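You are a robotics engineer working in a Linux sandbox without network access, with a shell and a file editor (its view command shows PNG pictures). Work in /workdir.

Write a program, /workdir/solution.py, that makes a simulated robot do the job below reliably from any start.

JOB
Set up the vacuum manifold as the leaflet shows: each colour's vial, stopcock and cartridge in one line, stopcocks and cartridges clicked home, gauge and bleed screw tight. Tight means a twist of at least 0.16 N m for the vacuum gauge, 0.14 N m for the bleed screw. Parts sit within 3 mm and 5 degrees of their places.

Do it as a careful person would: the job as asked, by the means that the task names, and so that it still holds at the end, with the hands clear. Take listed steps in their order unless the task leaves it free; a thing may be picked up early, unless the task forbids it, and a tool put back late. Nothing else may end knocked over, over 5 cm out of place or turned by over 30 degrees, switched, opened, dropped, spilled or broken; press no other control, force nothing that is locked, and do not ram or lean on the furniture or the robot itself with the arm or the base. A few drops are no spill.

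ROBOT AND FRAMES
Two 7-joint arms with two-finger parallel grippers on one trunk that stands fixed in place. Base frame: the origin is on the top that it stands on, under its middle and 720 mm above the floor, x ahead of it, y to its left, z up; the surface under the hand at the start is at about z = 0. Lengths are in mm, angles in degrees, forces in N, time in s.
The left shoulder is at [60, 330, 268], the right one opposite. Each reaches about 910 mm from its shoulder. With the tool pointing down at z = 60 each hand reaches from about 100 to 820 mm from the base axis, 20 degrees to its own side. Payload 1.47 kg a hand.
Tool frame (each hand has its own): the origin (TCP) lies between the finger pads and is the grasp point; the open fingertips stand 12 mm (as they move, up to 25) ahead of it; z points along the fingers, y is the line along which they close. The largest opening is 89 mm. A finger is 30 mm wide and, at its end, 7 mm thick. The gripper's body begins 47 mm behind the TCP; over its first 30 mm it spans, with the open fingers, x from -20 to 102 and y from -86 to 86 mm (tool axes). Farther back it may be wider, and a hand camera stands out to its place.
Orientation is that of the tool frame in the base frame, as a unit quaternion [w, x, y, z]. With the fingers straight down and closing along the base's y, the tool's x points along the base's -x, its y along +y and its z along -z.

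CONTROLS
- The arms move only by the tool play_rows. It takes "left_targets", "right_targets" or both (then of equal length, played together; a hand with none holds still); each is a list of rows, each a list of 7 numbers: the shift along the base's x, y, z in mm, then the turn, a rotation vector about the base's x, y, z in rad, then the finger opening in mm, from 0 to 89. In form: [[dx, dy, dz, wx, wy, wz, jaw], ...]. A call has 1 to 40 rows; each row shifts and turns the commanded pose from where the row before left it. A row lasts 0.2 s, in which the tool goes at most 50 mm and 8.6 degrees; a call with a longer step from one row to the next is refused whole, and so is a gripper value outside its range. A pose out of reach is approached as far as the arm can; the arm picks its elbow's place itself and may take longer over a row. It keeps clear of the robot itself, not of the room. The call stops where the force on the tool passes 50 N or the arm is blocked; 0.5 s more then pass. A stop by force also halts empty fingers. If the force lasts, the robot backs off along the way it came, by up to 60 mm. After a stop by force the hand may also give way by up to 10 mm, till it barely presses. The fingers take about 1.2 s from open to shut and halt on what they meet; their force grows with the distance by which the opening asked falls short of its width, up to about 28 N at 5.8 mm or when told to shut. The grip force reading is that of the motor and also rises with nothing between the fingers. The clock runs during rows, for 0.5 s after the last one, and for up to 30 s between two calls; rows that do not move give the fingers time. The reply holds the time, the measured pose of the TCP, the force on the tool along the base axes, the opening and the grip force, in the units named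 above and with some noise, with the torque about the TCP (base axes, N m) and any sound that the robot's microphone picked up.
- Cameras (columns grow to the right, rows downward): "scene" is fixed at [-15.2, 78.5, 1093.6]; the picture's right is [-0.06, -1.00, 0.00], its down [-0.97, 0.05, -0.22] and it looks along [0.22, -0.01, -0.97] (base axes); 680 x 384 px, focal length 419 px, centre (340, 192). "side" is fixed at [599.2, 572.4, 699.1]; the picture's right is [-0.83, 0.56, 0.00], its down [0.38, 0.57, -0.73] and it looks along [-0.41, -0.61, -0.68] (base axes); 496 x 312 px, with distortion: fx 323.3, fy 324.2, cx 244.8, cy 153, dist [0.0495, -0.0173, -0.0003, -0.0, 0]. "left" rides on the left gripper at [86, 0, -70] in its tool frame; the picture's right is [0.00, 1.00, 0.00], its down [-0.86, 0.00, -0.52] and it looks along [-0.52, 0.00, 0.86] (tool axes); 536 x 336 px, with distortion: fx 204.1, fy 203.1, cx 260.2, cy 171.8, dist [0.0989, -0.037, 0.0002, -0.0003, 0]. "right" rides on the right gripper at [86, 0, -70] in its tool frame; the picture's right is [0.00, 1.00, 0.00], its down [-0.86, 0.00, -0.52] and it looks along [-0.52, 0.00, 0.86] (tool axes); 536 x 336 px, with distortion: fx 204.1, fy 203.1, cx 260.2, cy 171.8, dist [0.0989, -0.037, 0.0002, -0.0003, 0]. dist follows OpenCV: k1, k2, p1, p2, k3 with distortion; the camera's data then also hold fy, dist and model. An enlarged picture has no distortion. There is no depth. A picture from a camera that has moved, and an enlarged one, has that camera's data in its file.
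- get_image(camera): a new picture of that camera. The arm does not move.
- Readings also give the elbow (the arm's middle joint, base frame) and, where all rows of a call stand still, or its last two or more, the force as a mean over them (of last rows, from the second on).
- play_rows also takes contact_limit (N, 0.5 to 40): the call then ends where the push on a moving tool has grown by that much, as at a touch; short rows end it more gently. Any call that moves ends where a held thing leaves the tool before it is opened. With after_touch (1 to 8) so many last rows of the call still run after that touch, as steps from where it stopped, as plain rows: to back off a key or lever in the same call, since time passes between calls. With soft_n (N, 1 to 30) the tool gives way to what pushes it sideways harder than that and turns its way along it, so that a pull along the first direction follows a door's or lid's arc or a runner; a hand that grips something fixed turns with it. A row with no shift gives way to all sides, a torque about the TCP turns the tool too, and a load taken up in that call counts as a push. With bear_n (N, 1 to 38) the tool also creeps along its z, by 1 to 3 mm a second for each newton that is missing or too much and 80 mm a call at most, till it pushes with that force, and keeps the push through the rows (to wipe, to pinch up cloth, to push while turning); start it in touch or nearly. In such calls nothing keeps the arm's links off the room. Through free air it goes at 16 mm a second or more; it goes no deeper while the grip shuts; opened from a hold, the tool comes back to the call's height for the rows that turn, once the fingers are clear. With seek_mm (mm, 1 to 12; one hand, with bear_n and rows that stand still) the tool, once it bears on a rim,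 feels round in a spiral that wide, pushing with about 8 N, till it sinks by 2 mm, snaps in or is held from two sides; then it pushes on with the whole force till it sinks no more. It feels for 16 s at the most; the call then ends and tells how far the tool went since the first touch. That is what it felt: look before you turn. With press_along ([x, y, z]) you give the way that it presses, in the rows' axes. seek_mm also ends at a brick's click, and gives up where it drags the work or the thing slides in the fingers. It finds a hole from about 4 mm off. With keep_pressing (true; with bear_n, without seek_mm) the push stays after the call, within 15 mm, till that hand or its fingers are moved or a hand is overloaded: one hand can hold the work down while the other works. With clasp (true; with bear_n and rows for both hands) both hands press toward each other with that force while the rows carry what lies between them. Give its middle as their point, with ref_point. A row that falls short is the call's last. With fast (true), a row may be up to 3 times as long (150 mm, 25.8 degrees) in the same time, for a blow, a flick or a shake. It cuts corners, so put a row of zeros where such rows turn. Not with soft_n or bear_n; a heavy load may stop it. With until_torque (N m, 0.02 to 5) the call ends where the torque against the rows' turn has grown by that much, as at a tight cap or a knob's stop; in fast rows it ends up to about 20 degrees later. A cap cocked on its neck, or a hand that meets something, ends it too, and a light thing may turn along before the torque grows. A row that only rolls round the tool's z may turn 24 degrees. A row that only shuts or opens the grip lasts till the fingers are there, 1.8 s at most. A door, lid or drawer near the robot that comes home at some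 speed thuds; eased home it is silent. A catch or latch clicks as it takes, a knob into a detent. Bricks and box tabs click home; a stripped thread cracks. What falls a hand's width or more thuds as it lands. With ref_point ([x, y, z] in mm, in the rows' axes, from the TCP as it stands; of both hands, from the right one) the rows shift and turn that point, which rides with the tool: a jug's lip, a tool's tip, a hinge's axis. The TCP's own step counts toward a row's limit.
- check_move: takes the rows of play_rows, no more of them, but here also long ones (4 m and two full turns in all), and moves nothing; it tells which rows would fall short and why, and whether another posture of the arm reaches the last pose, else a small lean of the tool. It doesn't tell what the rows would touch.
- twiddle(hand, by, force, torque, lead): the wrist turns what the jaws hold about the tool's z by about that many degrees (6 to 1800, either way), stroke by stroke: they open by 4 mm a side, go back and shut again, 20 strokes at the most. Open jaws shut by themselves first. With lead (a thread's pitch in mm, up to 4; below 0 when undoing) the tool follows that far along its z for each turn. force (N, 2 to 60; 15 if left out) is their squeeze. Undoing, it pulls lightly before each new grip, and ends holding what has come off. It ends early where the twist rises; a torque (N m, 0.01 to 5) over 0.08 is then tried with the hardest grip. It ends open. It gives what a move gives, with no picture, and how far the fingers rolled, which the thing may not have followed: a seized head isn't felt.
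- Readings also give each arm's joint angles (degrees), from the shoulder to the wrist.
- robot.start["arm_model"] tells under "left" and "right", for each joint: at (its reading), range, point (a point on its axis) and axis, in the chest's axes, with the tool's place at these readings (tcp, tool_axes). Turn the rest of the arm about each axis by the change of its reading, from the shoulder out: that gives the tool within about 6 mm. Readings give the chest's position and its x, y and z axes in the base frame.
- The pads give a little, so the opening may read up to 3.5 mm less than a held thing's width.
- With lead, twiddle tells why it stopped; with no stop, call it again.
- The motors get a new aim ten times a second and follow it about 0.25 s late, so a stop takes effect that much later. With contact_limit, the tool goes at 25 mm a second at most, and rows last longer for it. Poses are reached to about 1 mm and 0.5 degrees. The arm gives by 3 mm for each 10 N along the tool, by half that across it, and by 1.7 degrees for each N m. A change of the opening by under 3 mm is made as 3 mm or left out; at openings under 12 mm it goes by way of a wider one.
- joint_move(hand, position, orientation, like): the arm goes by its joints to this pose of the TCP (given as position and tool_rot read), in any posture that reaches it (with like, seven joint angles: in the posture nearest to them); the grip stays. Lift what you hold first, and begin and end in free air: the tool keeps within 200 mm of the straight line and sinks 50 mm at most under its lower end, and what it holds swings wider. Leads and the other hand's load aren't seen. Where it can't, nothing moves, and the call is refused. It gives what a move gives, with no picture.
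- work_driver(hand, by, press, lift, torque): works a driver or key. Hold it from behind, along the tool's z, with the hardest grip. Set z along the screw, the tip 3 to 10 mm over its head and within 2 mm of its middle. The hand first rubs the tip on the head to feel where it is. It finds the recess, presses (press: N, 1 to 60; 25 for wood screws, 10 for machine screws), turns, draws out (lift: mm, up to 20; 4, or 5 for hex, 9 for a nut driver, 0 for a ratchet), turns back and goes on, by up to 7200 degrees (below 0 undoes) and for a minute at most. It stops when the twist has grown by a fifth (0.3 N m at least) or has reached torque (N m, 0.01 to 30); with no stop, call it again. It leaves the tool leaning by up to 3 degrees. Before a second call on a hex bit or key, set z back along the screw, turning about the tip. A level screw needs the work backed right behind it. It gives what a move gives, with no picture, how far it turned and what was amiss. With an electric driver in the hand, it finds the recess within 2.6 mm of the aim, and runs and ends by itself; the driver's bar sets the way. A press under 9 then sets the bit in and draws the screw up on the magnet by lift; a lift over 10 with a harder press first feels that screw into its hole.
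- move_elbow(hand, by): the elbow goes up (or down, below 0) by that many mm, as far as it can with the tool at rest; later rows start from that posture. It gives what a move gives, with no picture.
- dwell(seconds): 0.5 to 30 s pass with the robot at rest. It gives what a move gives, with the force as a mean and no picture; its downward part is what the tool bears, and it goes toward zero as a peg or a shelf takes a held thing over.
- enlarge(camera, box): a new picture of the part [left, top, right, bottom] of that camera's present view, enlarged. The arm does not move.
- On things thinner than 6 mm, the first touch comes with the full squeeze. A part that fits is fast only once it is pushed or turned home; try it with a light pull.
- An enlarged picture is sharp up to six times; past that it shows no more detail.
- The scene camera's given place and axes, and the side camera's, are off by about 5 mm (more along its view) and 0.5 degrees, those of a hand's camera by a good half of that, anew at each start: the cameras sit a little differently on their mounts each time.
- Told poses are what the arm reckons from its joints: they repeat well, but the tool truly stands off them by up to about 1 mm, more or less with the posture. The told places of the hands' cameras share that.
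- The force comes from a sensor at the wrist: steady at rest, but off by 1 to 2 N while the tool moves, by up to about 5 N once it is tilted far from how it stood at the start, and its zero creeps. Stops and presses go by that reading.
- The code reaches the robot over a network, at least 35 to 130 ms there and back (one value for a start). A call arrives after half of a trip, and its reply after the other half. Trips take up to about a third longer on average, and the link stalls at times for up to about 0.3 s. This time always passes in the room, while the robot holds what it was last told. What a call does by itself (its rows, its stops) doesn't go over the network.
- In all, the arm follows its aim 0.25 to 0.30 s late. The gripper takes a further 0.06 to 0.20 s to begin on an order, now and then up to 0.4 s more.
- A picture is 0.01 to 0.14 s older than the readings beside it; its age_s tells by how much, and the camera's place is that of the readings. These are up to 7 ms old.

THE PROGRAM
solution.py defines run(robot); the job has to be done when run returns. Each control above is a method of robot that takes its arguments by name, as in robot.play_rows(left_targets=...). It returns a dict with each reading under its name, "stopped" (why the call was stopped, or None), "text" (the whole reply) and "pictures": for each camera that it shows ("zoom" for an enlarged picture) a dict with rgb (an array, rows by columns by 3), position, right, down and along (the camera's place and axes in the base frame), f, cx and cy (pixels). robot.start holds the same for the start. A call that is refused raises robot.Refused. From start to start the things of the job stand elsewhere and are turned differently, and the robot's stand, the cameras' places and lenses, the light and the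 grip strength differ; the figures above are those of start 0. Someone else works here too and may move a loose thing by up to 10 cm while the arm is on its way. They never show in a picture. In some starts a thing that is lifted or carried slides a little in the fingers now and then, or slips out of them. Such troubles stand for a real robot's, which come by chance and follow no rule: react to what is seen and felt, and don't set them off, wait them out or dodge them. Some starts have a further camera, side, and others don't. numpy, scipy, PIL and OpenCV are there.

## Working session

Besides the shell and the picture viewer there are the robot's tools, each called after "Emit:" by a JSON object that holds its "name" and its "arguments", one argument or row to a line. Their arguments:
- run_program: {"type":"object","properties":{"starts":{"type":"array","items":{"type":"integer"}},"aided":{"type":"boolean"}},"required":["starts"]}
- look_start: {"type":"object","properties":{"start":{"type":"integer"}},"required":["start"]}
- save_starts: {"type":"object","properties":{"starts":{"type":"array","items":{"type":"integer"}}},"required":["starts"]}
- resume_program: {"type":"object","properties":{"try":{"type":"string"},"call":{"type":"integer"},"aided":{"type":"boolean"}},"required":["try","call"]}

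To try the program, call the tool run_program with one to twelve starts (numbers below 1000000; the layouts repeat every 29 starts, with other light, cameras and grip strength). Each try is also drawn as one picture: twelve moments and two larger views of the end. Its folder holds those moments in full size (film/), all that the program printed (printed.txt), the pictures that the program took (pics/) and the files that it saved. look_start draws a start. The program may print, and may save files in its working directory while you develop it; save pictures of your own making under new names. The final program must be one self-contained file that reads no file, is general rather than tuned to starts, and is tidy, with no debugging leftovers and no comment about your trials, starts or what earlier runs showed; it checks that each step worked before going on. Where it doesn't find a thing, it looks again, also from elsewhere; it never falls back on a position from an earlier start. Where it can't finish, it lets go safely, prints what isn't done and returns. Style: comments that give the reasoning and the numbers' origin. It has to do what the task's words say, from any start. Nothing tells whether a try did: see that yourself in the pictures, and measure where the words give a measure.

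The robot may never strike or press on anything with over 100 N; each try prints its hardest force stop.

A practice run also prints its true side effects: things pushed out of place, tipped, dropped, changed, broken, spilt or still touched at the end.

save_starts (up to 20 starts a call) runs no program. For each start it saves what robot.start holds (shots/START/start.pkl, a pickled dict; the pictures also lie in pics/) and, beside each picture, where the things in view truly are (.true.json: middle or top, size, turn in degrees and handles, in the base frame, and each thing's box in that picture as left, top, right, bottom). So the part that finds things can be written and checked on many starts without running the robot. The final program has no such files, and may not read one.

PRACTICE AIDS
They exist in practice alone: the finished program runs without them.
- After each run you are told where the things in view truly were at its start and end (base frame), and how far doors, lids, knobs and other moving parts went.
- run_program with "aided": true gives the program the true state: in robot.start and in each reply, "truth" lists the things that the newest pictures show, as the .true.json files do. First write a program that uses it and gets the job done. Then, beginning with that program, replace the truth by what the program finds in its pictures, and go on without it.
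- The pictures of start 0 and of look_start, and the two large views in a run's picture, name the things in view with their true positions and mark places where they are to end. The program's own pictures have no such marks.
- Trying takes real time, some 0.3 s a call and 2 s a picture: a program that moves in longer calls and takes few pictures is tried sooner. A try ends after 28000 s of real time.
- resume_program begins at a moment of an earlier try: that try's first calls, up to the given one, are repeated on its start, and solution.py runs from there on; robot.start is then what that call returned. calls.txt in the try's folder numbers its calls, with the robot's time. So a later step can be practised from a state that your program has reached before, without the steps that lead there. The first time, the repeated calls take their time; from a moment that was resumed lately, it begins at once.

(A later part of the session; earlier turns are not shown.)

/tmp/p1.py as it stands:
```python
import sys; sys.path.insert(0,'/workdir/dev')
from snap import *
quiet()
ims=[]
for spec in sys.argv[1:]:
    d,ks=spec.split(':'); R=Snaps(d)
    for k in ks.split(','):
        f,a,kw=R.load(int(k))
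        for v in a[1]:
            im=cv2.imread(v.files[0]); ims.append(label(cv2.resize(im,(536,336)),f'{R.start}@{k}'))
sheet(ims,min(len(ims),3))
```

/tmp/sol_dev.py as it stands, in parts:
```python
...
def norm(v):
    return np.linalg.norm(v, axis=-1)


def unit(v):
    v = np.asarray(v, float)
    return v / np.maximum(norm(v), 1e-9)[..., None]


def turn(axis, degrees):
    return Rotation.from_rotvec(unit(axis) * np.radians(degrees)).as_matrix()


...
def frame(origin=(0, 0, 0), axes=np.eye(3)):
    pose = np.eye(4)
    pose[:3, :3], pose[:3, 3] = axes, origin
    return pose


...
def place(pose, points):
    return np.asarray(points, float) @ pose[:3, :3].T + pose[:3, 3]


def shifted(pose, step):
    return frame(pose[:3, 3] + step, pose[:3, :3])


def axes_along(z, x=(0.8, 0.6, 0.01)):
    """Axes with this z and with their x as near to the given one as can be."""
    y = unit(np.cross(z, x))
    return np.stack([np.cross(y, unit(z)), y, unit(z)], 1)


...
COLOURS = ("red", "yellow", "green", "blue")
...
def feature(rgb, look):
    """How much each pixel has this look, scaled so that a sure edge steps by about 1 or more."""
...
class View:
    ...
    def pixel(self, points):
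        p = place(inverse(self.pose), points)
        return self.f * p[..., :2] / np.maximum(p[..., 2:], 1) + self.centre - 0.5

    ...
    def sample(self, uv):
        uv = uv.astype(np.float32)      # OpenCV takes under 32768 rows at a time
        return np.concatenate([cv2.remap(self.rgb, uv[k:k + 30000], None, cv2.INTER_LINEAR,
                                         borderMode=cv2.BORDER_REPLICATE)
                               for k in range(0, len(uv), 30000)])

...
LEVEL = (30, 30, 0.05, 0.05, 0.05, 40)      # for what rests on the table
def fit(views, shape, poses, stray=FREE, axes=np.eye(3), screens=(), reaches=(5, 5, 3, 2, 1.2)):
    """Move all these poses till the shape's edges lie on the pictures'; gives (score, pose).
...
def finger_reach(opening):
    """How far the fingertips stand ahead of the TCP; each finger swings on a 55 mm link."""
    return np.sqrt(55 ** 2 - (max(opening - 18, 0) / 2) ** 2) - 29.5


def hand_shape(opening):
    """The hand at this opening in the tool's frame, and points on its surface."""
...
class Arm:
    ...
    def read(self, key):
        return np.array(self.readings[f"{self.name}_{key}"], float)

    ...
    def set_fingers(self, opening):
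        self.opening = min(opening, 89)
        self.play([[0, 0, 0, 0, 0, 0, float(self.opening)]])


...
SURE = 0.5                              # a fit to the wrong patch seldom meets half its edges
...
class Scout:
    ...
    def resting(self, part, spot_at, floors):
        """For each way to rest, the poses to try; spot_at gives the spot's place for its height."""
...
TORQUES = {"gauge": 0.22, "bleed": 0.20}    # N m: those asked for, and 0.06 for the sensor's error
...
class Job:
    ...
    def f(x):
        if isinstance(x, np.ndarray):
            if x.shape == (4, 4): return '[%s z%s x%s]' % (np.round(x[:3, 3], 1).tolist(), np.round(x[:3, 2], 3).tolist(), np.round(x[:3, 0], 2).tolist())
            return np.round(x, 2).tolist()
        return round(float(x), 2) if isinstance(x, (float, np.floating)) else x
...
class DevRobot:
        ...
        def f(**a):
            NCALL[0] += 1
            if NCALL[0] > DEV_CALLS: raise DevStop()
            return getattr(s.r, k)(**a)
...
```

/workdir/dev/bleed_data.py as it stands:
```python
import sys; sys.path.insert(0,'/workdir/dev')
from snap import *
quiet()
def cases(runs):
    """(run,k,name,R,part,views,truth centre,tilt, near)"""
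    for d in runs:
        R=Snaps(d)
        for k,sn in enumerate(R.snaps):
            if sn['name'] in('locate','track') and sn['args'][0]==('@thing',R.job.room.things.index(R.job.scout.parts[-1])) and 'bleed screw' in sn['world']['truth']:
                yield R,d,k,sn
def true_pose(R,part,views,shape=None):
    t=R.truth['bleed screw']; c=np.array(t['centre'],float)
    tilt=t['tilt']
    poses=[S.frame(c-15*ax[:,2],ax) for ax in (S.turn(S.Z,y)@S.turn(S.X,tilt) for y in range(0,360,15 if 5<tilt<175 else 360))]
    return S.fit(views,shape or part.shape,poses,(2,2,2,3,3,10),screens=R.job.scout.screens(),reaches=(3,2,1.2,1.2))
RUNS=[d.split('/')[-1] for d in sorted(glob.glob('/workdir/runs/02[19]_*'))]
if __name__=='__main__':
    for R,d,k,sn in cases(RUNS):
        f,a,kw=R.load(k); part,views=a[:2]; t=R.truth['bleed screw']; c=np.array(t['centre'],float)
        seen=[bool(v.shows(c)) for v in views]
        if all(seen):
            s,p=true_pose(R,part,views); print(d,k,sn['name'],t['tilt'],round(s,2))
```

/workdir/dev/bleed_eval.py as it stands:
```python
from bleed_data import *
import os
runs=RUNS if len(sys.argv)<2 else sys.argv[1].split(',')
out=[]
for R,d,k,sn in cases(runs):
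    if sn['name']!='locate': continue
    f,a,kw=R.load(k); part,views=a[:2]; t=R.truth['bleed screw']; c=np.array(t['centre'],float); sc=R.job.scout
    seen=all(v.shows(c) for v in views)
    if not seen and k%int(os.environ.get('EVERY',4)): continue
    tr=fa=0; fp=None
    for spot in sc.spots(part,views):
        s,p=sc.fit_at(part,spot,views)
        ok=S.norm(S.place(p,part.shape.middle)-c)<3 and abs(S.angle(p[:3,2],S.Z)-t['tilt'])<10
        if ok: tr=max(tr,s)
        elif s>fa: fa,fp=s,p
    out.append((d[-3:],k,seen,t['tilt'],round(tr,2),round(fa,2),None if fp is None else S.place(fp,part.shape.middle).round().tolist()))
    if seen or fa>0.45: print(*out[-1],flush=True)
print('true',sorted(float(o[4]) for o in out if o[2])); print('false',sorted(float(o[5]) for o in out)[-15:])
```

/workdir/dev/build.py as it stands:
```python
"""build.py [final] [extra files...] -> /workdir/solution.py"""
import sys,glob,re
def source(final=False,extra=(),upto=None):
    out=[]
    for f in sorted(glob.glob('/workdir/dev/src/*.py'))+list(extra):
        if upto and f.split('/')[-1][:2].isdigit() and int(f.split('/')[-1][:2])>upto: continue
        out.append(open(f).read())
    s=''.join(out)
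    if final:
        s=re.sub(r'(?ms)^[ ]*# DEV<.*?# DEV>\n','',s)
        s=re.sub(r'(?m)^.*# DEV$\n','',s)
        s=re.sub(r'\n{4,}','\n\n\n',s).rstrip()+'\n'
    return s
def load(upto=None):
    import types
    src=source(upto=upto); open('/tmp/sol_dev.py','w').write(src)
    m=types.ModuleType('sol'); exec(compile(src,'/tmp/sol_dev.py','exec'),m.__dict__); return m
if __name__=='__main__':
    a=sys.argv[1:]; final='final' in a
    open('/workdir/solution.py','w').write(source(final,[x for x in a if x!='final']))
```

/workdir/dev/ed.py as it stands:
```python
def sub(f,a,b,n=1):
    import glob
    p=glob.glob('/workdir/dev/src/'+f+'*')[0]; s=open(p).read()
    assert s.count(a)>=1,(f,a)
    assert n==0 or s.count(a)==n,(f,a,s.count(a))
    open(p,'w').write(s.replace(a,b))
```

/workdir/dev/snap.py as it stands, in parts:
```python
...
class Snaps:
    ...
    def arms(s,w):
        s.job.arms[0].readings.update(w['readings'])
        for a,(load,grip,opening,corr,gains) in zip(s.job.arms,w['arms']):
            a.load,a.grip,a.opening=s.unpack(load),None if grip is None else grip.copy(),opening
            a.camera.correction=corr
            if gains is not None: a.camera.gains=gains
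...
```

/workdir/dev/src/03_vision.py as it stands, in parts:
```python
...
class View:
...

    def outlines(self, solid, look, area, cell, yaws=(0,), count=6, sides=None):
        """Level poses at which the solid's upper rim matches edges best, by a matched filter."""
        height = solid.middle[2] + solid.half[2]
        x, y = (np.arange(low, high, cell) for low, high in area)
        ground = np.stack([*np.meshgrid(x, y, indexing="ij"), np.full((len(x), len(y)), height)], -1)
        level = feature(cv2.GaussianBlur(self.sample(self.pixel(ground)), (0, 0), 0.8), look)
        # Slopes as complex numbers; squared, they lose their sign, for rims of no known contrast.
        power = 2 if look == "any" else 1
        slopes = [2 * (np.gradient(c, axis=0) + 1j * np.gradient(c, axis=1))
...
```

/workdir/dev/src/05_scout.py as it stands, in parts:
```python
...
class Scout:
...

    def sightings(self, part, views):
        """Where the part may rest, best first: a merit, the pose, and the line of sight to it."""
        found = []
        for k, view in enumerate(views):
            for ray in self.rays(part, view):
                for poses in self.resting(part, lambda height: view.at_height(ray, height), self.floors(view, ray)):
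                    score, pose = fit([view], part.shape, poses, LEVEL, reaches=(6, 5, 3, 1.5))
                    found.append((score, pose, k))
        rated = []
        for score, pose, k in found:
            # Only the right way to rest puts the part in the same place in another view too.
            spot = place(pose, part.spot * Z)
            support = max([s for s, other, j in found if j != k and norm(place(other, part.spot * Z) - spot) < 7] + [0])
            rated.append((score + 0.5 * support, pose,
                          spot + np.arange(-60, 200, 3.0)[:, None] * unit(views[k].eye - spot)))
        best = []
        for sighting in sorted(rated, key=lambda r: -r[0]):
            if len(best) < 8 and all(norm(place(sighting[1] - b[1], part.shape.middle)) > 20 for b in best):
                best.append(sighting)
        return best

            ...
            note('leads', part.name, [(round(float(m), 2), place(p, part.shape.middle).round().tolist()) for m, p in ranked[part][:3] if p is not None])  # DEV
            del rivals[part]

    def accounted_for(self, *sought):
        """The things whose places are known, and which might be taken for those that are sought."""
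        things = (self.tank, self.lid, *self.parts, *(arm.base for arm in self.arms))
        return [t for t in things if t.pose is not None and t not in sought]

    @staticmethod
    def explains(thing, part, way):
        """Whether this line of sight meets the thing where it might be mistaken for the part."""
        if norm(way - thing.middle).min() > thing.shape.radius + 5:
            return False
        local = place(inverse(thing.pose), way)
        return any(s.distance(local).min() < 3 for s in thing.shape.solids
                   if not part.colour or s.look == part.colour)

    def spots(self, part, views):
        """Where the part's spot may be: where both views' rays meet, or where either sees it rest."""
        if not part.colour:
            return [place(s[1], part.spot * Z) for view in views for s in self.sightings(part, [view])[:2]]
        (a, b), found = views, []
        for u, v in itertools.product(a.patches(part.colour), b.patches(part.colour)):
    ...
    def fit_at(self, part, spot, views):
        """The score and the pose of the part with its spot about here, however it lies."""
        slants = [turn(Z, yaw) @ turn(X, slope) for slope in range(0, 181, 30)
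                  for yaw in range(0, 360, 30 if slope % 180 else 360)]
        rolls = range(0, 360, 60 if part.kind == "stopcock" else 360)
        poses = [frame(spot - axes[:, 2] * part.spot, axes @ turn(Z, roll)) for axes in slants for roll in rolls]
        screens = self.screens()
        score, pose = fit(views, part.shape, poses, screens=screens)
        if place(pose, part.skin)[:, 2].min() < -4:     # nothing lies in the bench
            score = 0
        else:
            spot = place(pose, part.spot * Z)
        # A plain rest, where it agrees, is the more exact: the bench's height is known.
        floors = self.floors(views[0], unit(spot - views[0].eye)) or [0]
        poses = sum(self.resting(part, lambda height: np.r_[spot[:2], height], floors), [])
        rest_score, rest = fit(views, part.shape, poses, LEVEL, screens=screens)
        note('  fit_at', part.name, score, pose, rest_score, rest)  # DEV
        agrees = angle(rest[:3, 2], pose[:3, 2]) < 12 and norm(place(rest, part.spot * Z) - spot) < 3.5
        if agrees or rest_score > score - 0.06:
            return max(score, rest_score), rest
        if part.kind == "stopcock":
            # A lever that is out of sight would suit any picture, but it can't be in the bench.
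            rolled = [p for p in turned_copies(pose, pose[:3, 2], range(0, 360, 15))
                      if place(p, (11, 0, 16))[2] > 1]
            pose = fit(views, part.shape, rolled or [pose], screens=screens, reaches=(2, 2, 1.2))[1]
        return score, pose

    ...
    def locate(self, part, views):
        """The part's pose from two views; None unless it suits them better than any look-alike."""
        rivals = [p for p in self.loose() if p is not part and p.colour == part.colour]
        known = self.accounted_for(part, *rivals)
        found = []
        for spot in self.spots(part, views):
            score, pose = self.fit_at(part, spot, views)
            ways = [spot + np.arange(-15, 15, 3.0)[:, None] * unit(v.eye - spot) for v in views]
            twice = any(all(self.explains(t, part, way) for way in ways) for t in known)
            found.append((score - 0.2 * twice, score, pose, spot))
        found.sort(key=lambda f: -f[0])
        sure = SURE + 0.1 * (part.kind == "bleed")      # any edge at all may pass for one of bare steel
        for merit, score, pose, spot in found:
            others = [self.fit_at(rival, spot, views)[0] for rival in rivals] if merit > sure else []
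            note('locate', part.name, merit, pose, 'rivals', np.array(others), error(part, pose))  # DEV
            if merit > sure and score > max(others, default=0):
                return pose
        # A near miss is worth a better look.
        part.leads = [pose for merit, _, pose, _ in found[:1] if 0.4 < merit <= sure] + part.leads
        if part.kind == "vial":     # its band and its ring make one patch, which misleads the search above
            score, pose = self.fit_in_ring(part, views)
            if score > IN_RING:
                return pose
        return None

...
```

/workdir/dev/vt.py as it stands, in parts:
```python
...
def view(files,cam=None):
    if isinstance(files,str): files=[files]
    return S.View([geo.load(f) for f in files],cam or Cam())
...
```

View /workdir/view/a.png

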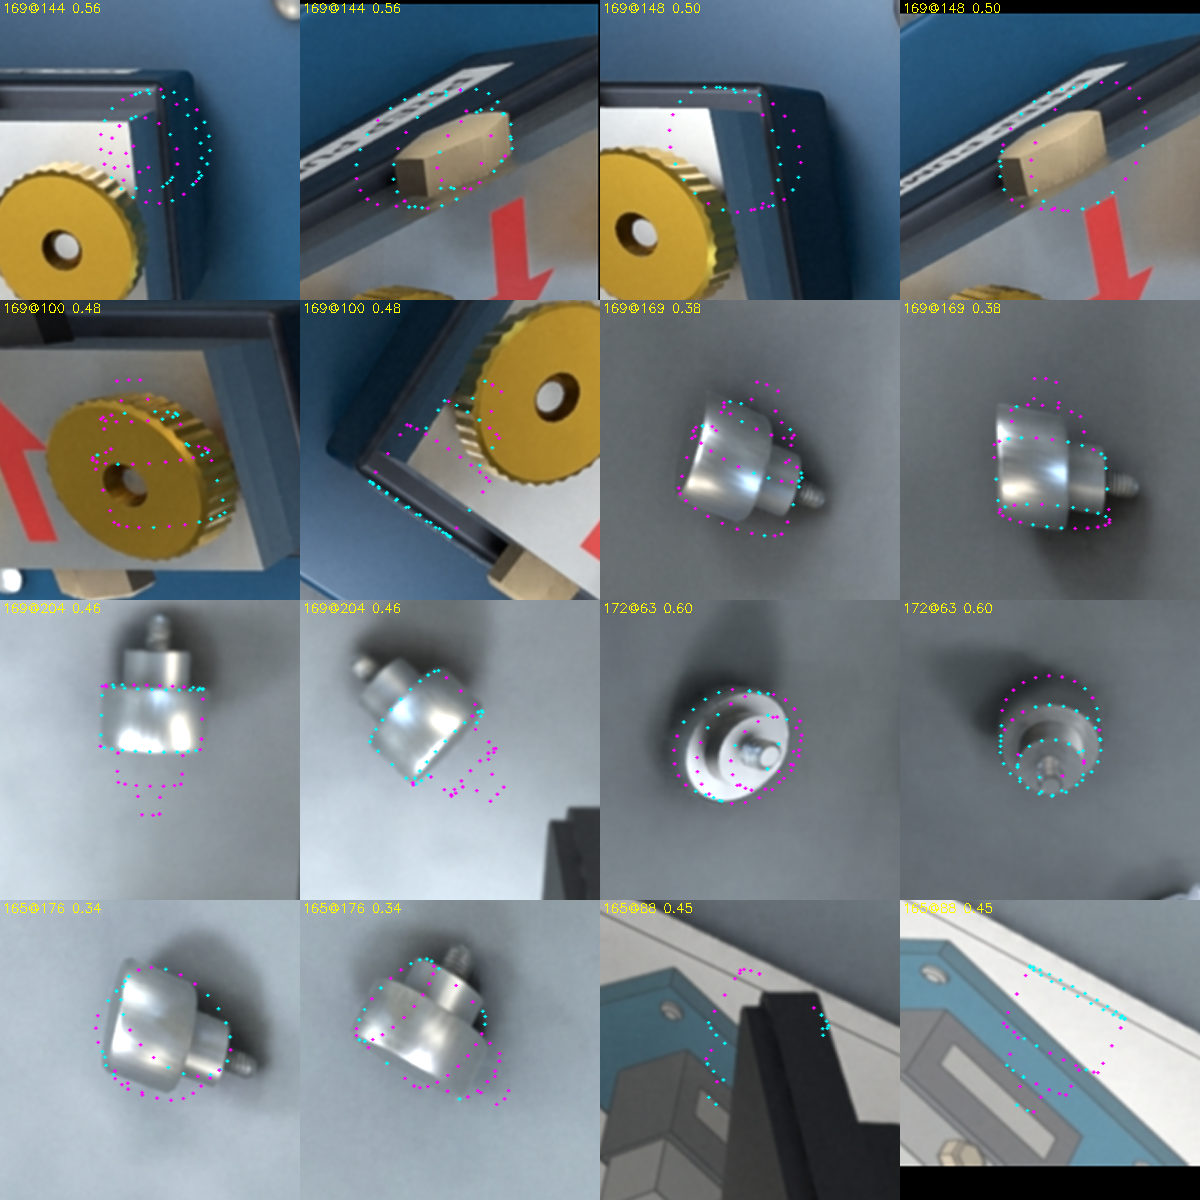

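```bash
cd /workdir && python - <<'EOF'
import sys; sys.path.insert(0,'dev')
from ed import sub
sub('03','''    def outlines(self, solid,''','''    def coloured(self, points):
        """The share of these points at which the picture has one of the four colours."""
        rgb = self.sample(self.pixel(points)[None])
        return np.mean(np.max([feature(rgb, c) for c in COLOURS], 0) > 1.2)

    def outlines(self, solid,''')
sub('05','''                    score, pose = fit([view], part.shape, poses, LEVEL, reaches=(6, 5, 3, 1.5))
                    found.append((score, pose, k))
''','''                    score, pose = fit([view], part.shape, poses, LEVEL, reaches=(6, 5, 3, 1.5))
                    found.append((score - self.tint(part, pose, [view]), pose, k))
''')
sub('05','''    def sightings(self, part, views):''','''    @staticmethod
    def tint(part, pose, views):
        """What speaks against the bleed screw being here: any edge may pass for one of bare steel,
        but no colour."""
        return min(view.coloured(place(pose, part.skin[::9])) for view in views) if part.kind == "bleed" else 0

    def sightings(self, part, views):''')
sub('05','''        poses = sum(self.resting(part, lambda height: np.r_[spot[:2], height], floors), [])
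''','''        poses = sum(self.resting(part, lambda height: np.r_[spot[:2], height], floors), [])
        if not part.colour:     # with no patch to go by, the spot is known only roughly
            poses = [shifted(p, (x, y, 0)) for p in poses for x in (0, -7, 7) for y in (0, -7, 7)]
''')
sub('05','''            found.append((score - 0.2 * twice, score, pose, spot))
        found.sort(key=lambda f: -f[0])
        sure = SURE + 0.1 * (part.kind == "bleed")      # any edge at all may pass for one of bare steel
''','''            found.append((score - 0.2 * twice - self.tint(part, pose, views), score, pose, spot))
        found.sort(key=lambda f: -f[0])
        sure = SURE + 0.06 * (part.kind == "bleed")
''')
s=open('dev/bleed_eval.py').read()
s=s.replace("        ok=S.norm","        s-=sc.tint(part,p,views)\n        ok=S.norm").replace("fa>0.45","fa>0.4")
open('dev/bleed_eval.py','w').write(s)
EOF
cd dev && (time python bleed_eval.py 029_start165,021_start114 > /tmp/e1.txt 2>&1 & python bleed_eval.py 029_start169,029_start172,029_start146,021_start104 > /tmp/e2.txt 2>&1; wait); cat /tmp/e1.txt /tmp/e2.txt
```

```text
165 62 True 0 0.82 0.18 [147.0, -239.0, 12.0]
165 66 True 62 0.66 0 None
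165 72 False 62 0 0.44 [290.0, 385.0, 12.0]
165 75 True 62 0.66 0.35 [168.0, 152.0, 9.0]
165 88 False 62 0 0.45 [530.0, -604.0, 14.0]
165 93 True 62 0.78 0.26 [158.0, 145.0, 12.0]
165 97 True 62 0.8 0.34 [170.0, 148.0, 15.0]
165 101 True 62 0.72 0.23 [164.0, 150.0, 12.0]
165 106 True 62 0.69 0.18 [118.0, 48.0, 15.0]
165 124 True 62 0.75 0.36 [157.0, 145.0, 9.0]
165 172 True 62 0.77 0.04 [91.0, 78.0, 12.0]
165 176 True 62 0.73 0.32 [159.0, 154.0, 9.0]
114 55 True 180 0.72 0.23 [283.0, -42.0, 12.0]
114 65 True 180 0.66 0.32 [209.0, 26.0, 12.0]
114 74 True 180 0.68 0.35 [168.0, 24.0, 12.0]
114 84 True 180 0.69 0.35 [167.0, 23.0, 12.0]
true [0.66, 0.66, 0.66, 0.68, 0.69, 0.69, 0.72, 0.72, 0.73, 0.75, 0.77, 0.78, 0.8, 0.82]
false [0.32, 0.33, 0.34, 0.35, 0.35, 0.35, 0.35, 0.35, 0.35, 0.36, 0.37, 0.39, 0.39, 0.44, 0.45]
169 68 True 0 0.86 0.34 [202.0, -202.0, 9.0]
169 72 False 61 0.55 0.47 [122.0, -177.0, 14.0]
169 74 True 61 0.73 0.31 [121.0, -183.0, 12.0]
169 96 False 61 0 0.46 [263.0, -450.0, 12.0]
169 114 True 61 0.74 0.35 [116.0, -185.0, 9.0]
169 144 False 61 0 0.52 [308.0, -629.0, 15.0]
169 148 False 61 0 0.49 [309.0, -628.0, 15.0]
169 166 True 61 0.76 0.36 [119.0, -185.0, 15.0]
169 169 True 61 0.72 0.29 [71.0, -273.0, 9.0]
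169 204 True 61 0.74 0.27 [68.0, -119.0, 12.0]
169 206 True 61 0.67 0.24 [123.0, -192.0, 9.0]
172 63 True 180 0.6 0.56 [177.0, -7.0, 32.0]
146 65 True 0 0.75 0.38 [361.0, 144.0, 9.0]
104 44 True 0 0.75 0 None
true [0.6, 0.67, 0.72, 0.73, 0.74, 0.74, 0.75, 0.75, 0.76, 0.86]
false [0.33, 0.34, 0.35, 0.35, 0.36, 0.36, 0.36, 0.38, 0.39, 0.4, 0.46, 0.47, 0.49, 0.52, 0.56]
real	1m38.618s
user	1m37.044s
sys	0m0.175s
```

```bash
cd /workdir && python - <<'EOF'
import sys; sys.path.insert(0,'dev')
from ed import sub
sub('05','''        return min(view.coloured(place(pose, part.skin[::9])) for view in views) if part.kind == "bleed" else 0''','''        return (part.kind == "bleed") * np.mean([view.coloured(place(pose, part.skin[::9])) for view in views])''')
sub('05','SURE + 0.06 *','SURE + 0.05 *')
sub('06','''        """A screw is turned about the tool's axis. Other parts may be held somewhat aslant."""
        return 5 if part.kind in TORQUES else 31''','''        """How far aslant a part may be held to set it in; a screw needs no more than a light push."""
        return 43 if part.kind in TORQUES else 31''')
EOF
cat dev/why.py; cat /tmp/v2.py; grep -n "picking\|locate blue stop\|SETBACK" runs/029_start157/log.txt | tail -32 | cut -c1-210 | head -14; grep -n "picking\|locate yellow stop\|SETBACK\|DROPPED\|PICK yellow stop\|PASS\|ASIDE" runs/029_start151/log.txt | tail -52 | cut -c1-250 | head -36
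```

```text
import sys,time,heapq,itertools,collections,linecache
sys.path.insert(0,'/workdir/dev')
from snap import *
C=collections.Counter()
def cheapest(options, patience=150000):
    order = itertools.count()
    queue = [(0, next(order), option) for option in options]
    while queue and next(order) < patience:
        cost, rank, option = heapq.heappop(queue)
        fr=option.gi_frame
        try:
            heapq.heappush(queue, (cost + max(next(option), 0), rank, option))
        except StopIteration as end:
            if isinstance(end.value, SimpleNamespace):
                end.value.cost = cost
                return end.value
            if not end.value: C[(option.__name__,fr.f_lineno,linecache.getline(fr.f_code.co_filename,fr.f_lineno-1).strip()[:110])]+=1
            for finer in end.value or ():
                heapq.heappush(queue, (cost, next(order), finer))
    if queue: print('patience ran out at cost',cost)
    return None
S.cheapest=cheapest
from importlib import import_module
sys.path.insert(0,'/tmp')
import v2
for spec in sys.argv[1:]:
    d,k=spec.split(':'); R=Snaps(d); C.clear(); v2.show(R,int(k))
    for key,n in C.most_common(): print('  ',n,key)
    p=R.args[0]
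    if hasattr(p,'middle'): print('  near',[(t.name,round(float(t.distance(p.middle)))) for t in R.job.room.things if t.pose is not None and t is not p and t.distance(p.middle)<120])
import sys,time
sys.path.insert(0,'/workdir/dev')
from snap import *
def show(R,k):
    f,a,kw=R.load(k); t=time.time(); p=f(*a,**kw); t=time.time()-t
    nm=a[0].name if hasattr(a[0],'name') else ''
    if p is None: print(R.start,k,R.name,nm,'NONE %.1fs'%t, fmt(getattr(a[0],'pose',None))); return
    if R.name=='picking': print(R.start,k,nm,p.arm.name,p.use,'cost %.2f'%p.cost,fmt(p.way[0]),'%.1fs'%t,'q',np.degrees(p.posture).round())
    if R.name=='meeting': print(R.start,k,'meet cost %.2f'%p.cost,fmt(p.tool),[np.degrees(q).round().tolist() for q in p.postures],'%.1fs'%t)
if __name__=='__main__':
  for spec in sys.argv[1:]:
    d,ks=spec.split(':'); R=Snaps(d)
    for k in ks.split(','):
        if k in('picking','meeting'):
            for j in R.find(k): show(R,j)
        elif k.startswith('-'): show(R,R.find('picking')[int(k)])
        else: show(R,int(k))
778:locate blue stopcock 0.74 [[103.9, -406.5, 6.5] z[-0.842, -0.54, -0.0] x[-0.51, 0.79, -0.34]] rivals [0.12] pic #576 err [-1.4, -1.1, 0.6] tilt 90/90 yaw -57.0
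779:@144 picking took 13.1
780:SETBACK the fingers have no room at the blue stopcock
786:locate blue stopcock 0.75 [[104.0, -406.3, 6.5] z[-0.843, -0.539, -0.0] x[-0.51, 0.79, -0.34]] rivals [0.11] pic #580 err [-1.3, -0.9, 0.6] tilt 90/90 yaw -57.0
787:@146 picking took 14.2
788:SETBACK the fingers have no room at the blue stopcock
794:locate blue stopcock 0.76 [[104.1, -406.4, 6.5] z[-0.841, -0.541, -0.0] x[-0.51, 0.79, -0.34]] rivals [0.11] pic #584 err [-1.2, -1.1, 0.6] tilt 90/90 yaw -57.0
795:@148 picking took 8.5
796:SETBACK the fingers have no room at the blue stopcock
802:locate blue stopcock 0.84 [[103.9, -406.3, 6.5] z[-0.84, -0.542, -0.0] x[-0.51, 0.79, -0.34]] rivals [0.11] pic #588 err [-1.4, -1.0, 0.6] tilt 90/90 yaw -57.0
803:@150 picking took 9.3
804:SETBACK the fingers have no room at the blue stopcock
810:locate blue stopcock 0.76 [[103.9, -406.4, 6.5] z[-0.841, -0.541, -0.0] x[-0.51, 0.79, -0.34]] rivals [0.12] pic #592 err [-1.4, -1.1, 0.6] tilt 90/90 yaw -57.0
811:@152 picking took 10.1
490:locate yellow stopcock 0.58 [[278.1, -590.1, -0.8] z[0.095, -0.448, 0.889] x[0.5, 0.8, 0.35]] rivals [0.14] pic #391 err [141.7, -960.4, 7.7] tilt 27/90 yaw 76.0
491:@85 picking took 0.2
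492:PICK yellow stopcock right set in cost 1.12 tool [[282.8, -606.3, 36.1] z[-0.071, 0.335, -0.94] x[-0.2, 0.92, 0.34]] w 15.46 29.46 grip [[3.2, -1.2, 40.5] z[-0.126, 0.0, -0.992] x[0.75, 0.65, -0.1]] pic #391 err [141.7, -960.4, 7.7] tilt 27/90 ya
503:SETBACK the fingers didn't get the yellow stopcock right
510:locate yellow stopcock 0.26 [[283.9, -582.1, 6.5] z[0.039, -0.999, -0.0] x[0.94, 0.04, -0.34]] rivals [] pic #406 err [147.9, -962.2, 0.6] tilt 90/90 yaw 76.0
511:locate yellow stopcock 0.25 [[266.5, -599.2, 6.5] z[1.0, 0.025, 0.0] x[-0.02, 0.94, -0.34]] rivals [] pic #406 err [141.6, -962.4, 0.6] tilt 90/90 yaw 76.0
519:locate yellow stopcock 0.35 [[330.6, -838.6, 75.9] z[-0.51, 0.75, 0.422] x[0.85, 0.51, 0.13]] rivals [] pic #416 err [186.5, -1192.6, 77.3] tilt 65/90 yaw 76.0
538:locate yellow stopcock 0.75 [[124.3, 368.5, 6.5] z[0.971, -0.238, -0.0] x[0.22, 0.91, -0.34]] rivals [0.15] pic #457 err [-0.3, 1.5, 0.6] tilt 90/90 yaw 76.0
539:@93 picking took 7.0
540:PICK yellow stopcock left lay aside cost 17.53 tool [[163.0, 361.2, 28.1] z[-0.796, 0.195, -0.574] x[-0.56, 0.14, 0.82]] w 17.07 24.07 grip [[4.8, -2.0, 44.6] z[-0.574, 0.0, -0.819] x[-0.28, 0.94, 0.2]] pic #457 err [-0.3, 1.5, 0.6] tilt 90/90 ya
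552:SETBACK the fingers met something on their way to the yellow stopcock
560:@96 picking took 2.2
574:PASS blue stopcock right [[327.7, -124.6, 180.6] z[0.0, 0.707, -0.707] x[0.0, -0.71, -0.71]] cost 1.66 grip [[0.0, 0.0, 47.5] z[0.0, 0.0, -1.0] x[1.0, -0.0, 0.0]]
600:SETBACK the left arm was stopped on its way: stopped (left hand): the held thing left the tool; the commanded pose is now the measured one
602:DROPPED blue stopcock [[323.1, -81.8, 197.4] z[-0.016, -0.678, -0.735] x[0.91, 0.29, -0.29]]
617:@107 picking took 1.6
635:PASS red stopcock right [[327.8, 175.1, 180.1] z[-0.0, 0.708, -0.706] x[-0.0, 0.71, 0.71]] cost 1.94 grip [[0.0, 0.0, 47.5] z[0.0, 0.0, -1.0] x[1.0, -0.0, 0.0]]
704:@124 picking took 1.2
717:ASIDE green stopcock right [[161.7, 27.4, 26.1] z[0.0, 0.0, -1.0] x[0.71, -0.71, 0.0]]
739:@128 picking took 0.3
752:PASS green stopcock left [[330.1, 225.1, 174.7] z[-0.0, -0.707, -0.707] x[-0.0, -0.71, 0.71]] cost 0.76 grip [[0.0, 0.0, 43.5] z[0.0, 0.0, -1.0] x[1.0, -0.0, 0.0]]
824:@147 picking took 10.0
836:ASIDE blue stopcock right [[156.4, 35.5, 26.4] z[0.0, 0.0, -1.0] x[0.71, -0.71, 0.0]]
852:@151 picking took 0.2
866:PASS blue stopcock left [[329.8, 225.4, 175.0] z[0.0, -0.71, -0.705] x[0.01, -0.7, 0.71]] cost 0.76 grip [[0.0, 0.0, 43.5] z[0.0, 0.0, -1.0] x[1.0, -0.0, 0.0]]
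925:locate yellow stopcock 0.71 [[124.7, 370.2, 6.5] z[0.972, -0.237, -0.0] x[0.22, 0.91, -0.34]] rivals [0.12] pic #780 err [0.1, 3.2, 0.6] tilt 90/90 yaw 76.0
926:@167 picking took 8.0
927:PICK yellow stopcock left lay aside cost 17.69 tool [[163.3, 362.9, 28.1] z[-0.796, 0.194, -0.574] x[-0.56, 0.14, 0.82]] w 17.07 24.07 grip [[4.8, -2.0, 44.6] z[-0.574, -0.0, -0.819] x[-0.28, 0.94, 0.2]] pic #780 err [0.1, 3.2, 0.6] tilt 90/90 ya
936:SETBACK the fingers met something on their way to the yellow stopcock
945:locate yellow stopcock 0.79 [[121.3, 370.1, 6.5] z[0.977, -0.215, 0.0] x[0.2, 0.92, -0.34]] rivals [0.16] pic #795 err [-3.3, 3.5, 0.6] tilt 90/90 yaw 76.0
946:@170 picking took 7.5
947:SETBACK the fingers have no room at the yellow stopcock
953:locate yellow stopcock 0.6 [[122.0, 370.7, 6.5] z[0.978, -0.21, 0.0] x[0.2, 0.92, -0.34]] rivals [0.12] pic #799 err [-2.6, 4.1, 0.6] tilt 90/90 yaw 76.0
954:@172 picking took 7.8
955:SETBACK the fingers have no room at the yellow stopcock
961:locate yellow stopcock 0.62 [[122.1, 370.9, 6.5] z[0.976, -0.216, 0.0] x[0.2, 0.92, -0.34]] rivals [0.12] pic #803 err [-2.5, 4.3, 0.6] tilt 90/90 yaw 76.0
```

```bash
cd /workdir && sed -n '462,492p;539,556p' runs/029_start151/log.txt | grep -v "fit_at" | sed 's/; the commanded pose is now the measured one//' | cut -c1-270; python dev/why.py 029_start157:144 029_start151:170
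```

```text
   . 708.3 #342 l joint {'dq': 0.5} [181.7, 3.7, 164.1] F [0.0, 0.4, 0.1] gap 58.8 
@79 locate
@80 find_leads
leads yellow cartridge [(0.87, [240.0, -94.0, 9.0]), (0.25, [252.0, -92.0, 36.0]), (0.16, [322.0, -21.0, 136.0])]
leads yellow stopcock [(0.23, [302.0, -17.0, 6.0])]
   . 710.9 #350 l joint {'dq': 0.2} [429.9, 145.7, 434.9] F [0.4, 0.6, 0.0] gap 58.8 
   . 714.0 #357 r joint {'dq': 0.3} [430.2, -336.3, 435.3] F [0.0, -0.1, -0.9] gap 0.0 
   . 718.3 #364 l joint {'dq': 1.6} [269.6, 144.3, 434.9] F [0.0, 0.5, -0.1] gap 58.8 
   . 722.6 #371 r joint {'dq': 1.2} [270.0, -335.3, 435.5] F [0.0, -0.4, -0.8] gap 0.0 
@81 find_leads
leads yellow cartridge [(1.31, [241.0, -89.0, 9.0]), (0.45, [132.0, 367.0, 9.0]), (0.27, [146.0, 365.0, 36.0])]
leads yellow stopcock [(1.18, [139.0, 367.0, 6.0]), (0.46, [284.0, -602.0, 6.0]), (0.33, [342.0, -848.0, 6.0])]
   . 726.1 #378 l joint {'dq': 0.7} [247.8, 428.9, 158.1] F [0.3, 0.5, 0.1] gap 58.8 
   . 730.3 #380 l joint {'dq': 0.5} [202.0, 367.1, 192.5] F [0.5, 0.5, -0.2] gap 58.8 
@82 locate
locate yellow stopcock 0.49 [[122.6, 368.7, 6.5] z[0.99, -0.14, -0.0] x[0.13, 0.93, -0.34]] rivals [] pic #381 err [-2.0, 3.1, 0.6] tilt 90/90 yaw 76.0
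@83 find_leads
leads yellow stopcock [(0.78, [138.0, 370.0, 6.0])]
leads yellow cartridge [(-0.32, [148.0, 367.0, 36.0])]
   . 734.5 #388 r joint {'dq': 2.7} [392.7, -665.0, 170.5] F [-0.1, -0.5, -1.3] gap 0.0 
   . 736.8 #390 r joint {'dq': 2.3} [345.6, -491.9, 170.3] F [-0.2, -0.1, -1.2] gap 0.0 
@84 locate
locate yellow stopcock 0.58 [[278.1, -590.1, -0.8] z[0.095, -0.448, 0.889] x[0.5, 0.8, 0.35]] rivals [0.14] pic #391 err [141.7, -960.4, 7.7] tilt 27/90 yaw 76.0
@85 picking took 0.2
PICK yellow stopcock right set in cost 1.12 tool [[282.8, -606.3, 36.1] z[-0.071, 0.335, -0.94] x[-0.2, 0.92, 0.34]] w 15.46 29.46 grip [[3.2, -1.2, 40.5] z[-0.126, 0.0, -0.992] x[0.75, 0.65, -0.1]] pic #391 err [141.7, -960.4, 7.7] tilt 27/90 yaw 76.0
@93 picking took 7.0
PICK yellow stopcock left lay aside cost 17.53 tool [[163.0, 361.2, 28.1] z[-0.796, 0.195, -0.574] x[-0.56, 0.14, 0.82]] w 17.07 24.07 grip [[4.8, -2.0, 44.6] z[-0.574, 0.0, -0.819] x[-0.28, 0.94, 0.2]] pic #457 err [-0.3, 1.5, 0.6] tilt 90/90 yaw 76.0
   . 808.6 #458 l play_  [229.8, 709.7, 400.1] F [0.0, 0.5, 0.3] gap 23.7 
   . 809.8 #459 r joint {'dq': 3.3} [211.0, 215.1, 211.4] F [-0.1, -0.5, -1.1] gap 29.6 
   . 812.5 #460 r joint {'dq': 0.4} [554.5, -275.7, 313.0] F [-0.2, -0.4, -1.2] gap 29.6 
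   . 815.1 #461 r joint {'dq': 1.5} [231.6, -710.0, 400.2] F [-0.3, -0.5, -1.1] gap 29.6 
   . 820.6 #462 l joint {'dq': 1.4} [347.8, 364.8, 125.4] F [0.5, 0.3, -0.3] gap 23.7 
   . 822.0 #463 l joint {'dq': 3.6} [214.5, 348.1, 64.9] F [0.8, 0.4, -0.4] gap 23.7 
   . 822.8 #465 l play_  [215.0, 348.8, 66.0] F [0.5, 0.4, -0.5] gap 23.7 
@94 track
track yellow stopcock 0.77 [[122.1, 368.8, 6.5] z[0.969, -0.249, -0.0] x[0.23, 0.91, -0.34]] moved 2.27 pic #466 err [-2.6, 1.7, 0.6] tilt 90/90 yaw 76.0
   . 823.6 #467 l play_  [204.3, 350.5, 59.7] F [0.7, 0.4, -0.3] gap 23.7 
   . 826.4 #468 l play_ {'contact_limit': 4} [174.9, 357.2, 38.4] F [0.4, 0.3, -0.2] gap 23.7 ["left hand out of reach, approached as far as the arm can: row 11 (row 11: the arm would meet the robot's body; short by 4.0 mm and 0.0 degrees)"]
SETBACK the fingers met something on their way to the yellow stopcock
   . 830.9 #469 l play_  [175.1, 356.3, 220.8] F [0.3, 0.6, -0.3] gap 23.7 
   . 833.5 #470 r joint {'dq': 1.5} [281.7, -187.1, 169.9] F [-0.3, -0.8, -0.6] gap 29.6 
   . 836.0 #472 r joint {'dq': 2.7} [171.4, -123.8, 158.1] F [-0.3, -0.3, -1.0] gap 29.6 
@95 locate
157 144 picking blue stopcock NONE 13.8s [[103.9, -406.5, 6.5] z[-0.842, -0.54, -0.0] x[-0.51, 0.79, -0.34]]
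   23280 ('by_place', 1806, 'if held is None or (use == "pass" and held.bare < 8):')
   4492 ('by_place', 1816, 'if self.clearance(tool, points, part) < 0.8 or hand.distance(place(held.grip, part.skin[::3])).min() < 1:')
   390 ('by_direction', 1775, "if abs(closing[2]) > 0.44:      # beyond 26 degrees the lower finger can't get round the part")
   16 ('by_arm', 1832, 'if q is None:')
  near [('base', 22), ('fittings holder', 83)]
151 170 picking yellow stopcock NONE 11.3s [[121.3, 370.1, 6.5] z[0.977, -0.215, 0.0] x[0.2, 0.92, -0.34]]
   22498 ('by_place', 1806, 'if held is None or (use == "pass" and held.bare < 8):')
   4482 ('by_place', 1816, 'if self.clearance(tool, points, part) < 0.8 or hand.distance(place(held.grip, part.skin[::3])).min() < 1:')
   390 ('by_direction', 1775, "if abs(closing[2]) > 0.44:      # beyond 26 degrees the lower finger can't get round the part")
   2 ('option', 1704, 'if q is None:')
  near [('base', 19), ('vial holder', 104)]
```

```bash
cd /workdir && grep -n "^@.* locate" runs/029_start151/log.txt | awk -F: '$1>470 && $1<545'; python /tmp/p1.py 029_start151:84,92 029_start157:143
```

```text
476:@82 locate
484:@84 locate
507:@87 locate
517:@89 locate
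535:@92 locate
```

View /workdir/view/a.png

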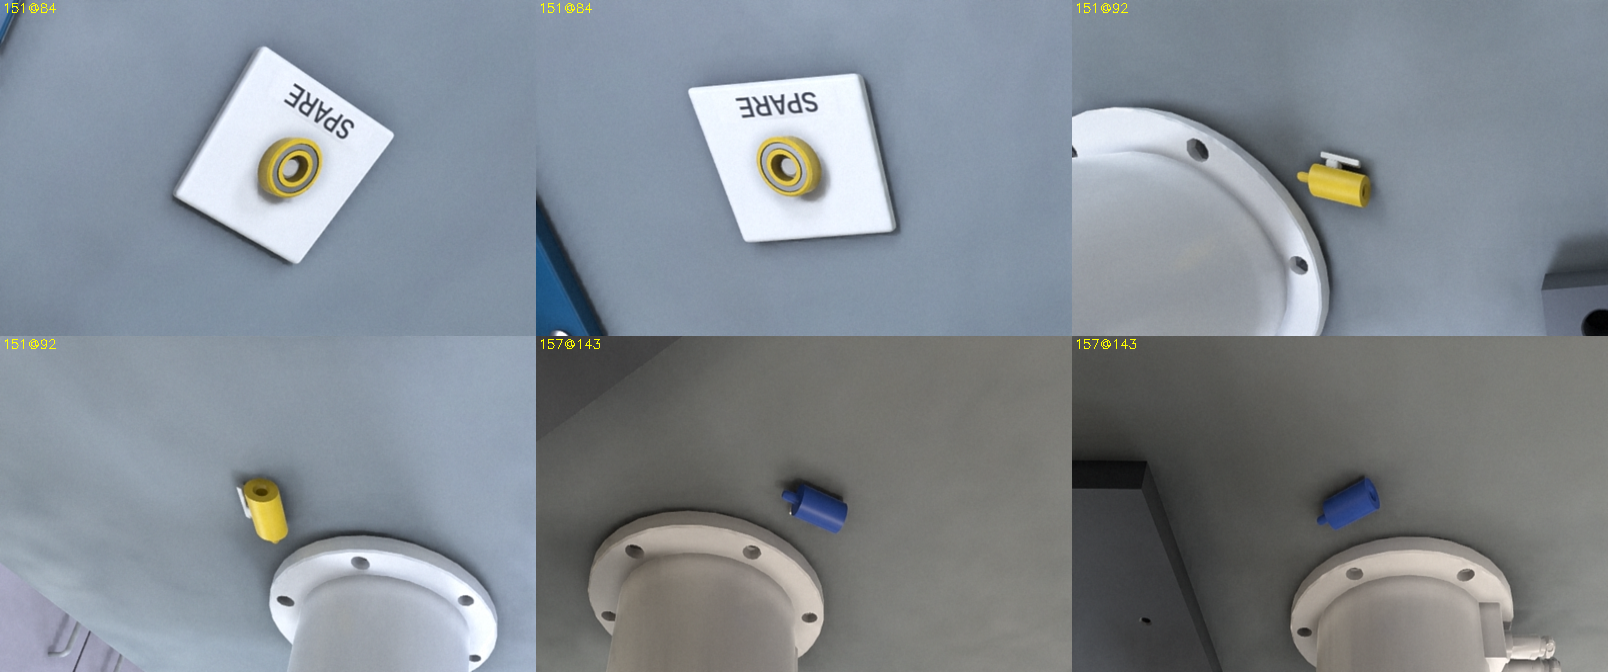

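```bash
cd /workdir && sed -n '927,937p' runs/029_start151/log.txt | cut -c1-280; sed -n '463,469p' runs/029_start151/calls.txt; cat > /tmp/x1.py <<'EOF'

def run(robot):
    for n in ('left','right'): robot.start.setdefault('pictures',{})[n]=robot.get_image(camera=n)['pictures'][n]
    job = Job(robot)
    arm = job.arms[0]
    p0 = arm.pose
    print(np.degrees(arm.joints).round(1), p0[:3,3])
    def text(rows):
        t = robot.check_move(left_targets=rows)['text']
        return ' '.join(l for l in t.split('\n') if not l.startswith(('left_','right_','chest','time','head')))[:330]
    goal = p0 @ frame(55*Z)
    print('long', text(arm.rows(goal, step=200)))
    print('short', text(arm.rows(goal, step=4)))
    print('longer', text(arm.rows(p0 @ frame(70*Z), step=200)))
    # radial probes for several attitudes: how near do the fingertips get?
    base = arm.shoulder*(1,1,0); out = unit((p0[:3,3]-base)*(1,1,0)); tang = np.cross(Z,out)
    for opening in (0, 26):
      arm.opening = opening; arm.set_fingers(opening)
      for lean, side in ((15,0),(25,0),(35,0),(45,0),(55,0),(25,25),(25,-25)):
        res = []
        for roll in (0, 45, 90, 135, 180, 225, 270, 315):
            z = unit(-Z - np.tan(np.radians(lean))*out - np.tan(np.radians(side))*tang)
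            axes = axes_along(z, -out) @ turn(Z, roll)
            def at(r, h=10): return frame(base + r*out + h*Z - finger_reach(opening)*z, axes)
            lead = arm.rows(at(170, 60), at(130), step=200, swivel=30)
            rows = lead + [[*(-3*out).tolist(), 0,0,0, float(opening)]]*22
            t = robot.check_move(left_targets=rows)['text']
            import re
            m = re.search(r'row (\d+)', t) if 'short' in t else None
            k = int(m.group(1)) - len(lead) if m else 99
            why = 'B' if 'body' in t else 'I' if 'itself' in t else '?' if m else ''
            pts = place(at(130-3*max(k-1,0)), hand_shape(opening)[1]) if 0<k<99 else None
            res.append('%s%s%s' % (130-3*(k-1) if 0<k<99 else '--' if k<=0 else '<64', why, '' if pts is None else '/%d' % (norm((pts-base)[:,:2]).min())))
        print(opening, lean, side, res)
EOF
python dev/build.py /tmp/x1.py
```

```text
PICK yellow stopcock left lay aside cost 17.69 tool [[163.3, 362.9, 28.1] z[-0.796, 0.194, -0.574] x[-0.56, 0.14, 0.82]] w 17.07 24.07 grip [[4.8, -2.0, 44.6] z[-0.574, -0.0, -0.819] x[-0.28, 0.94, 0.2]] pic #780 err [0.1, 3.2, 0.6] tilt 90/90 yaw 76.0
   . 1256.5 #781 l play_  [190.7, 336.2, 192.7] F [0.2, 0.3, -0.5] gap 23.7 
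   . 1261.0 #782 l joint {'dq': 1.5} [347.9, 367.5, 125.4] F [0.5, 0.1, -0.4] gap 23.7 
   . 1262.4 #783 l joint {'dq': 3.6} [214.1, 350.3, 65.1] F [0.6, 0.9, -0.6] gap 23.7 
   . 1263.2 #785 l play_  [216.3, 349.3, 65.4] F [0.6, 0.5, -0.6] gap 23.7 
@168 track
track yellow stopcock 0.78 [[122.0, 368.9, 6.5] z[0.969, -0.248, -0.0] x[0.23, 0.91, -0.34]] moved 3.06 pic #786 err [-2.6, 1.8, 0.6] tilt 90/90 yaw 76.0
   . 1264.1 #787 l play_  [203.4, 350.6, 59.7] F [0.4, 0.4, -0.6] gap 23.7 
   . 1266.8 #788 l play_ {'contact_limit': 4} [174.7, 357.9, 39.1] F [0.6, 0.4, -0.5] gap 23.7 ["left hand out of reach, approached as far as the arm can: row 11 (row 11: the arm would meet the robot's body; short by 4.0 mm and 0.0 degrees)"]
SETBACK the fingers met something on their way to the yellow stopcock
   . 1271.0 #789 l play_  [174.7, 357.5, 220.7] F [0.2, 0.4, -1.1] gap 23.7 
463 822.0 s joint_move
464 822.0 s check_move
465 822.8 s play_rows
466 822.9 s enlarge
467 823.6 s play_rows
468 826.4 s play_rows
469 830.9 s play_rows
```

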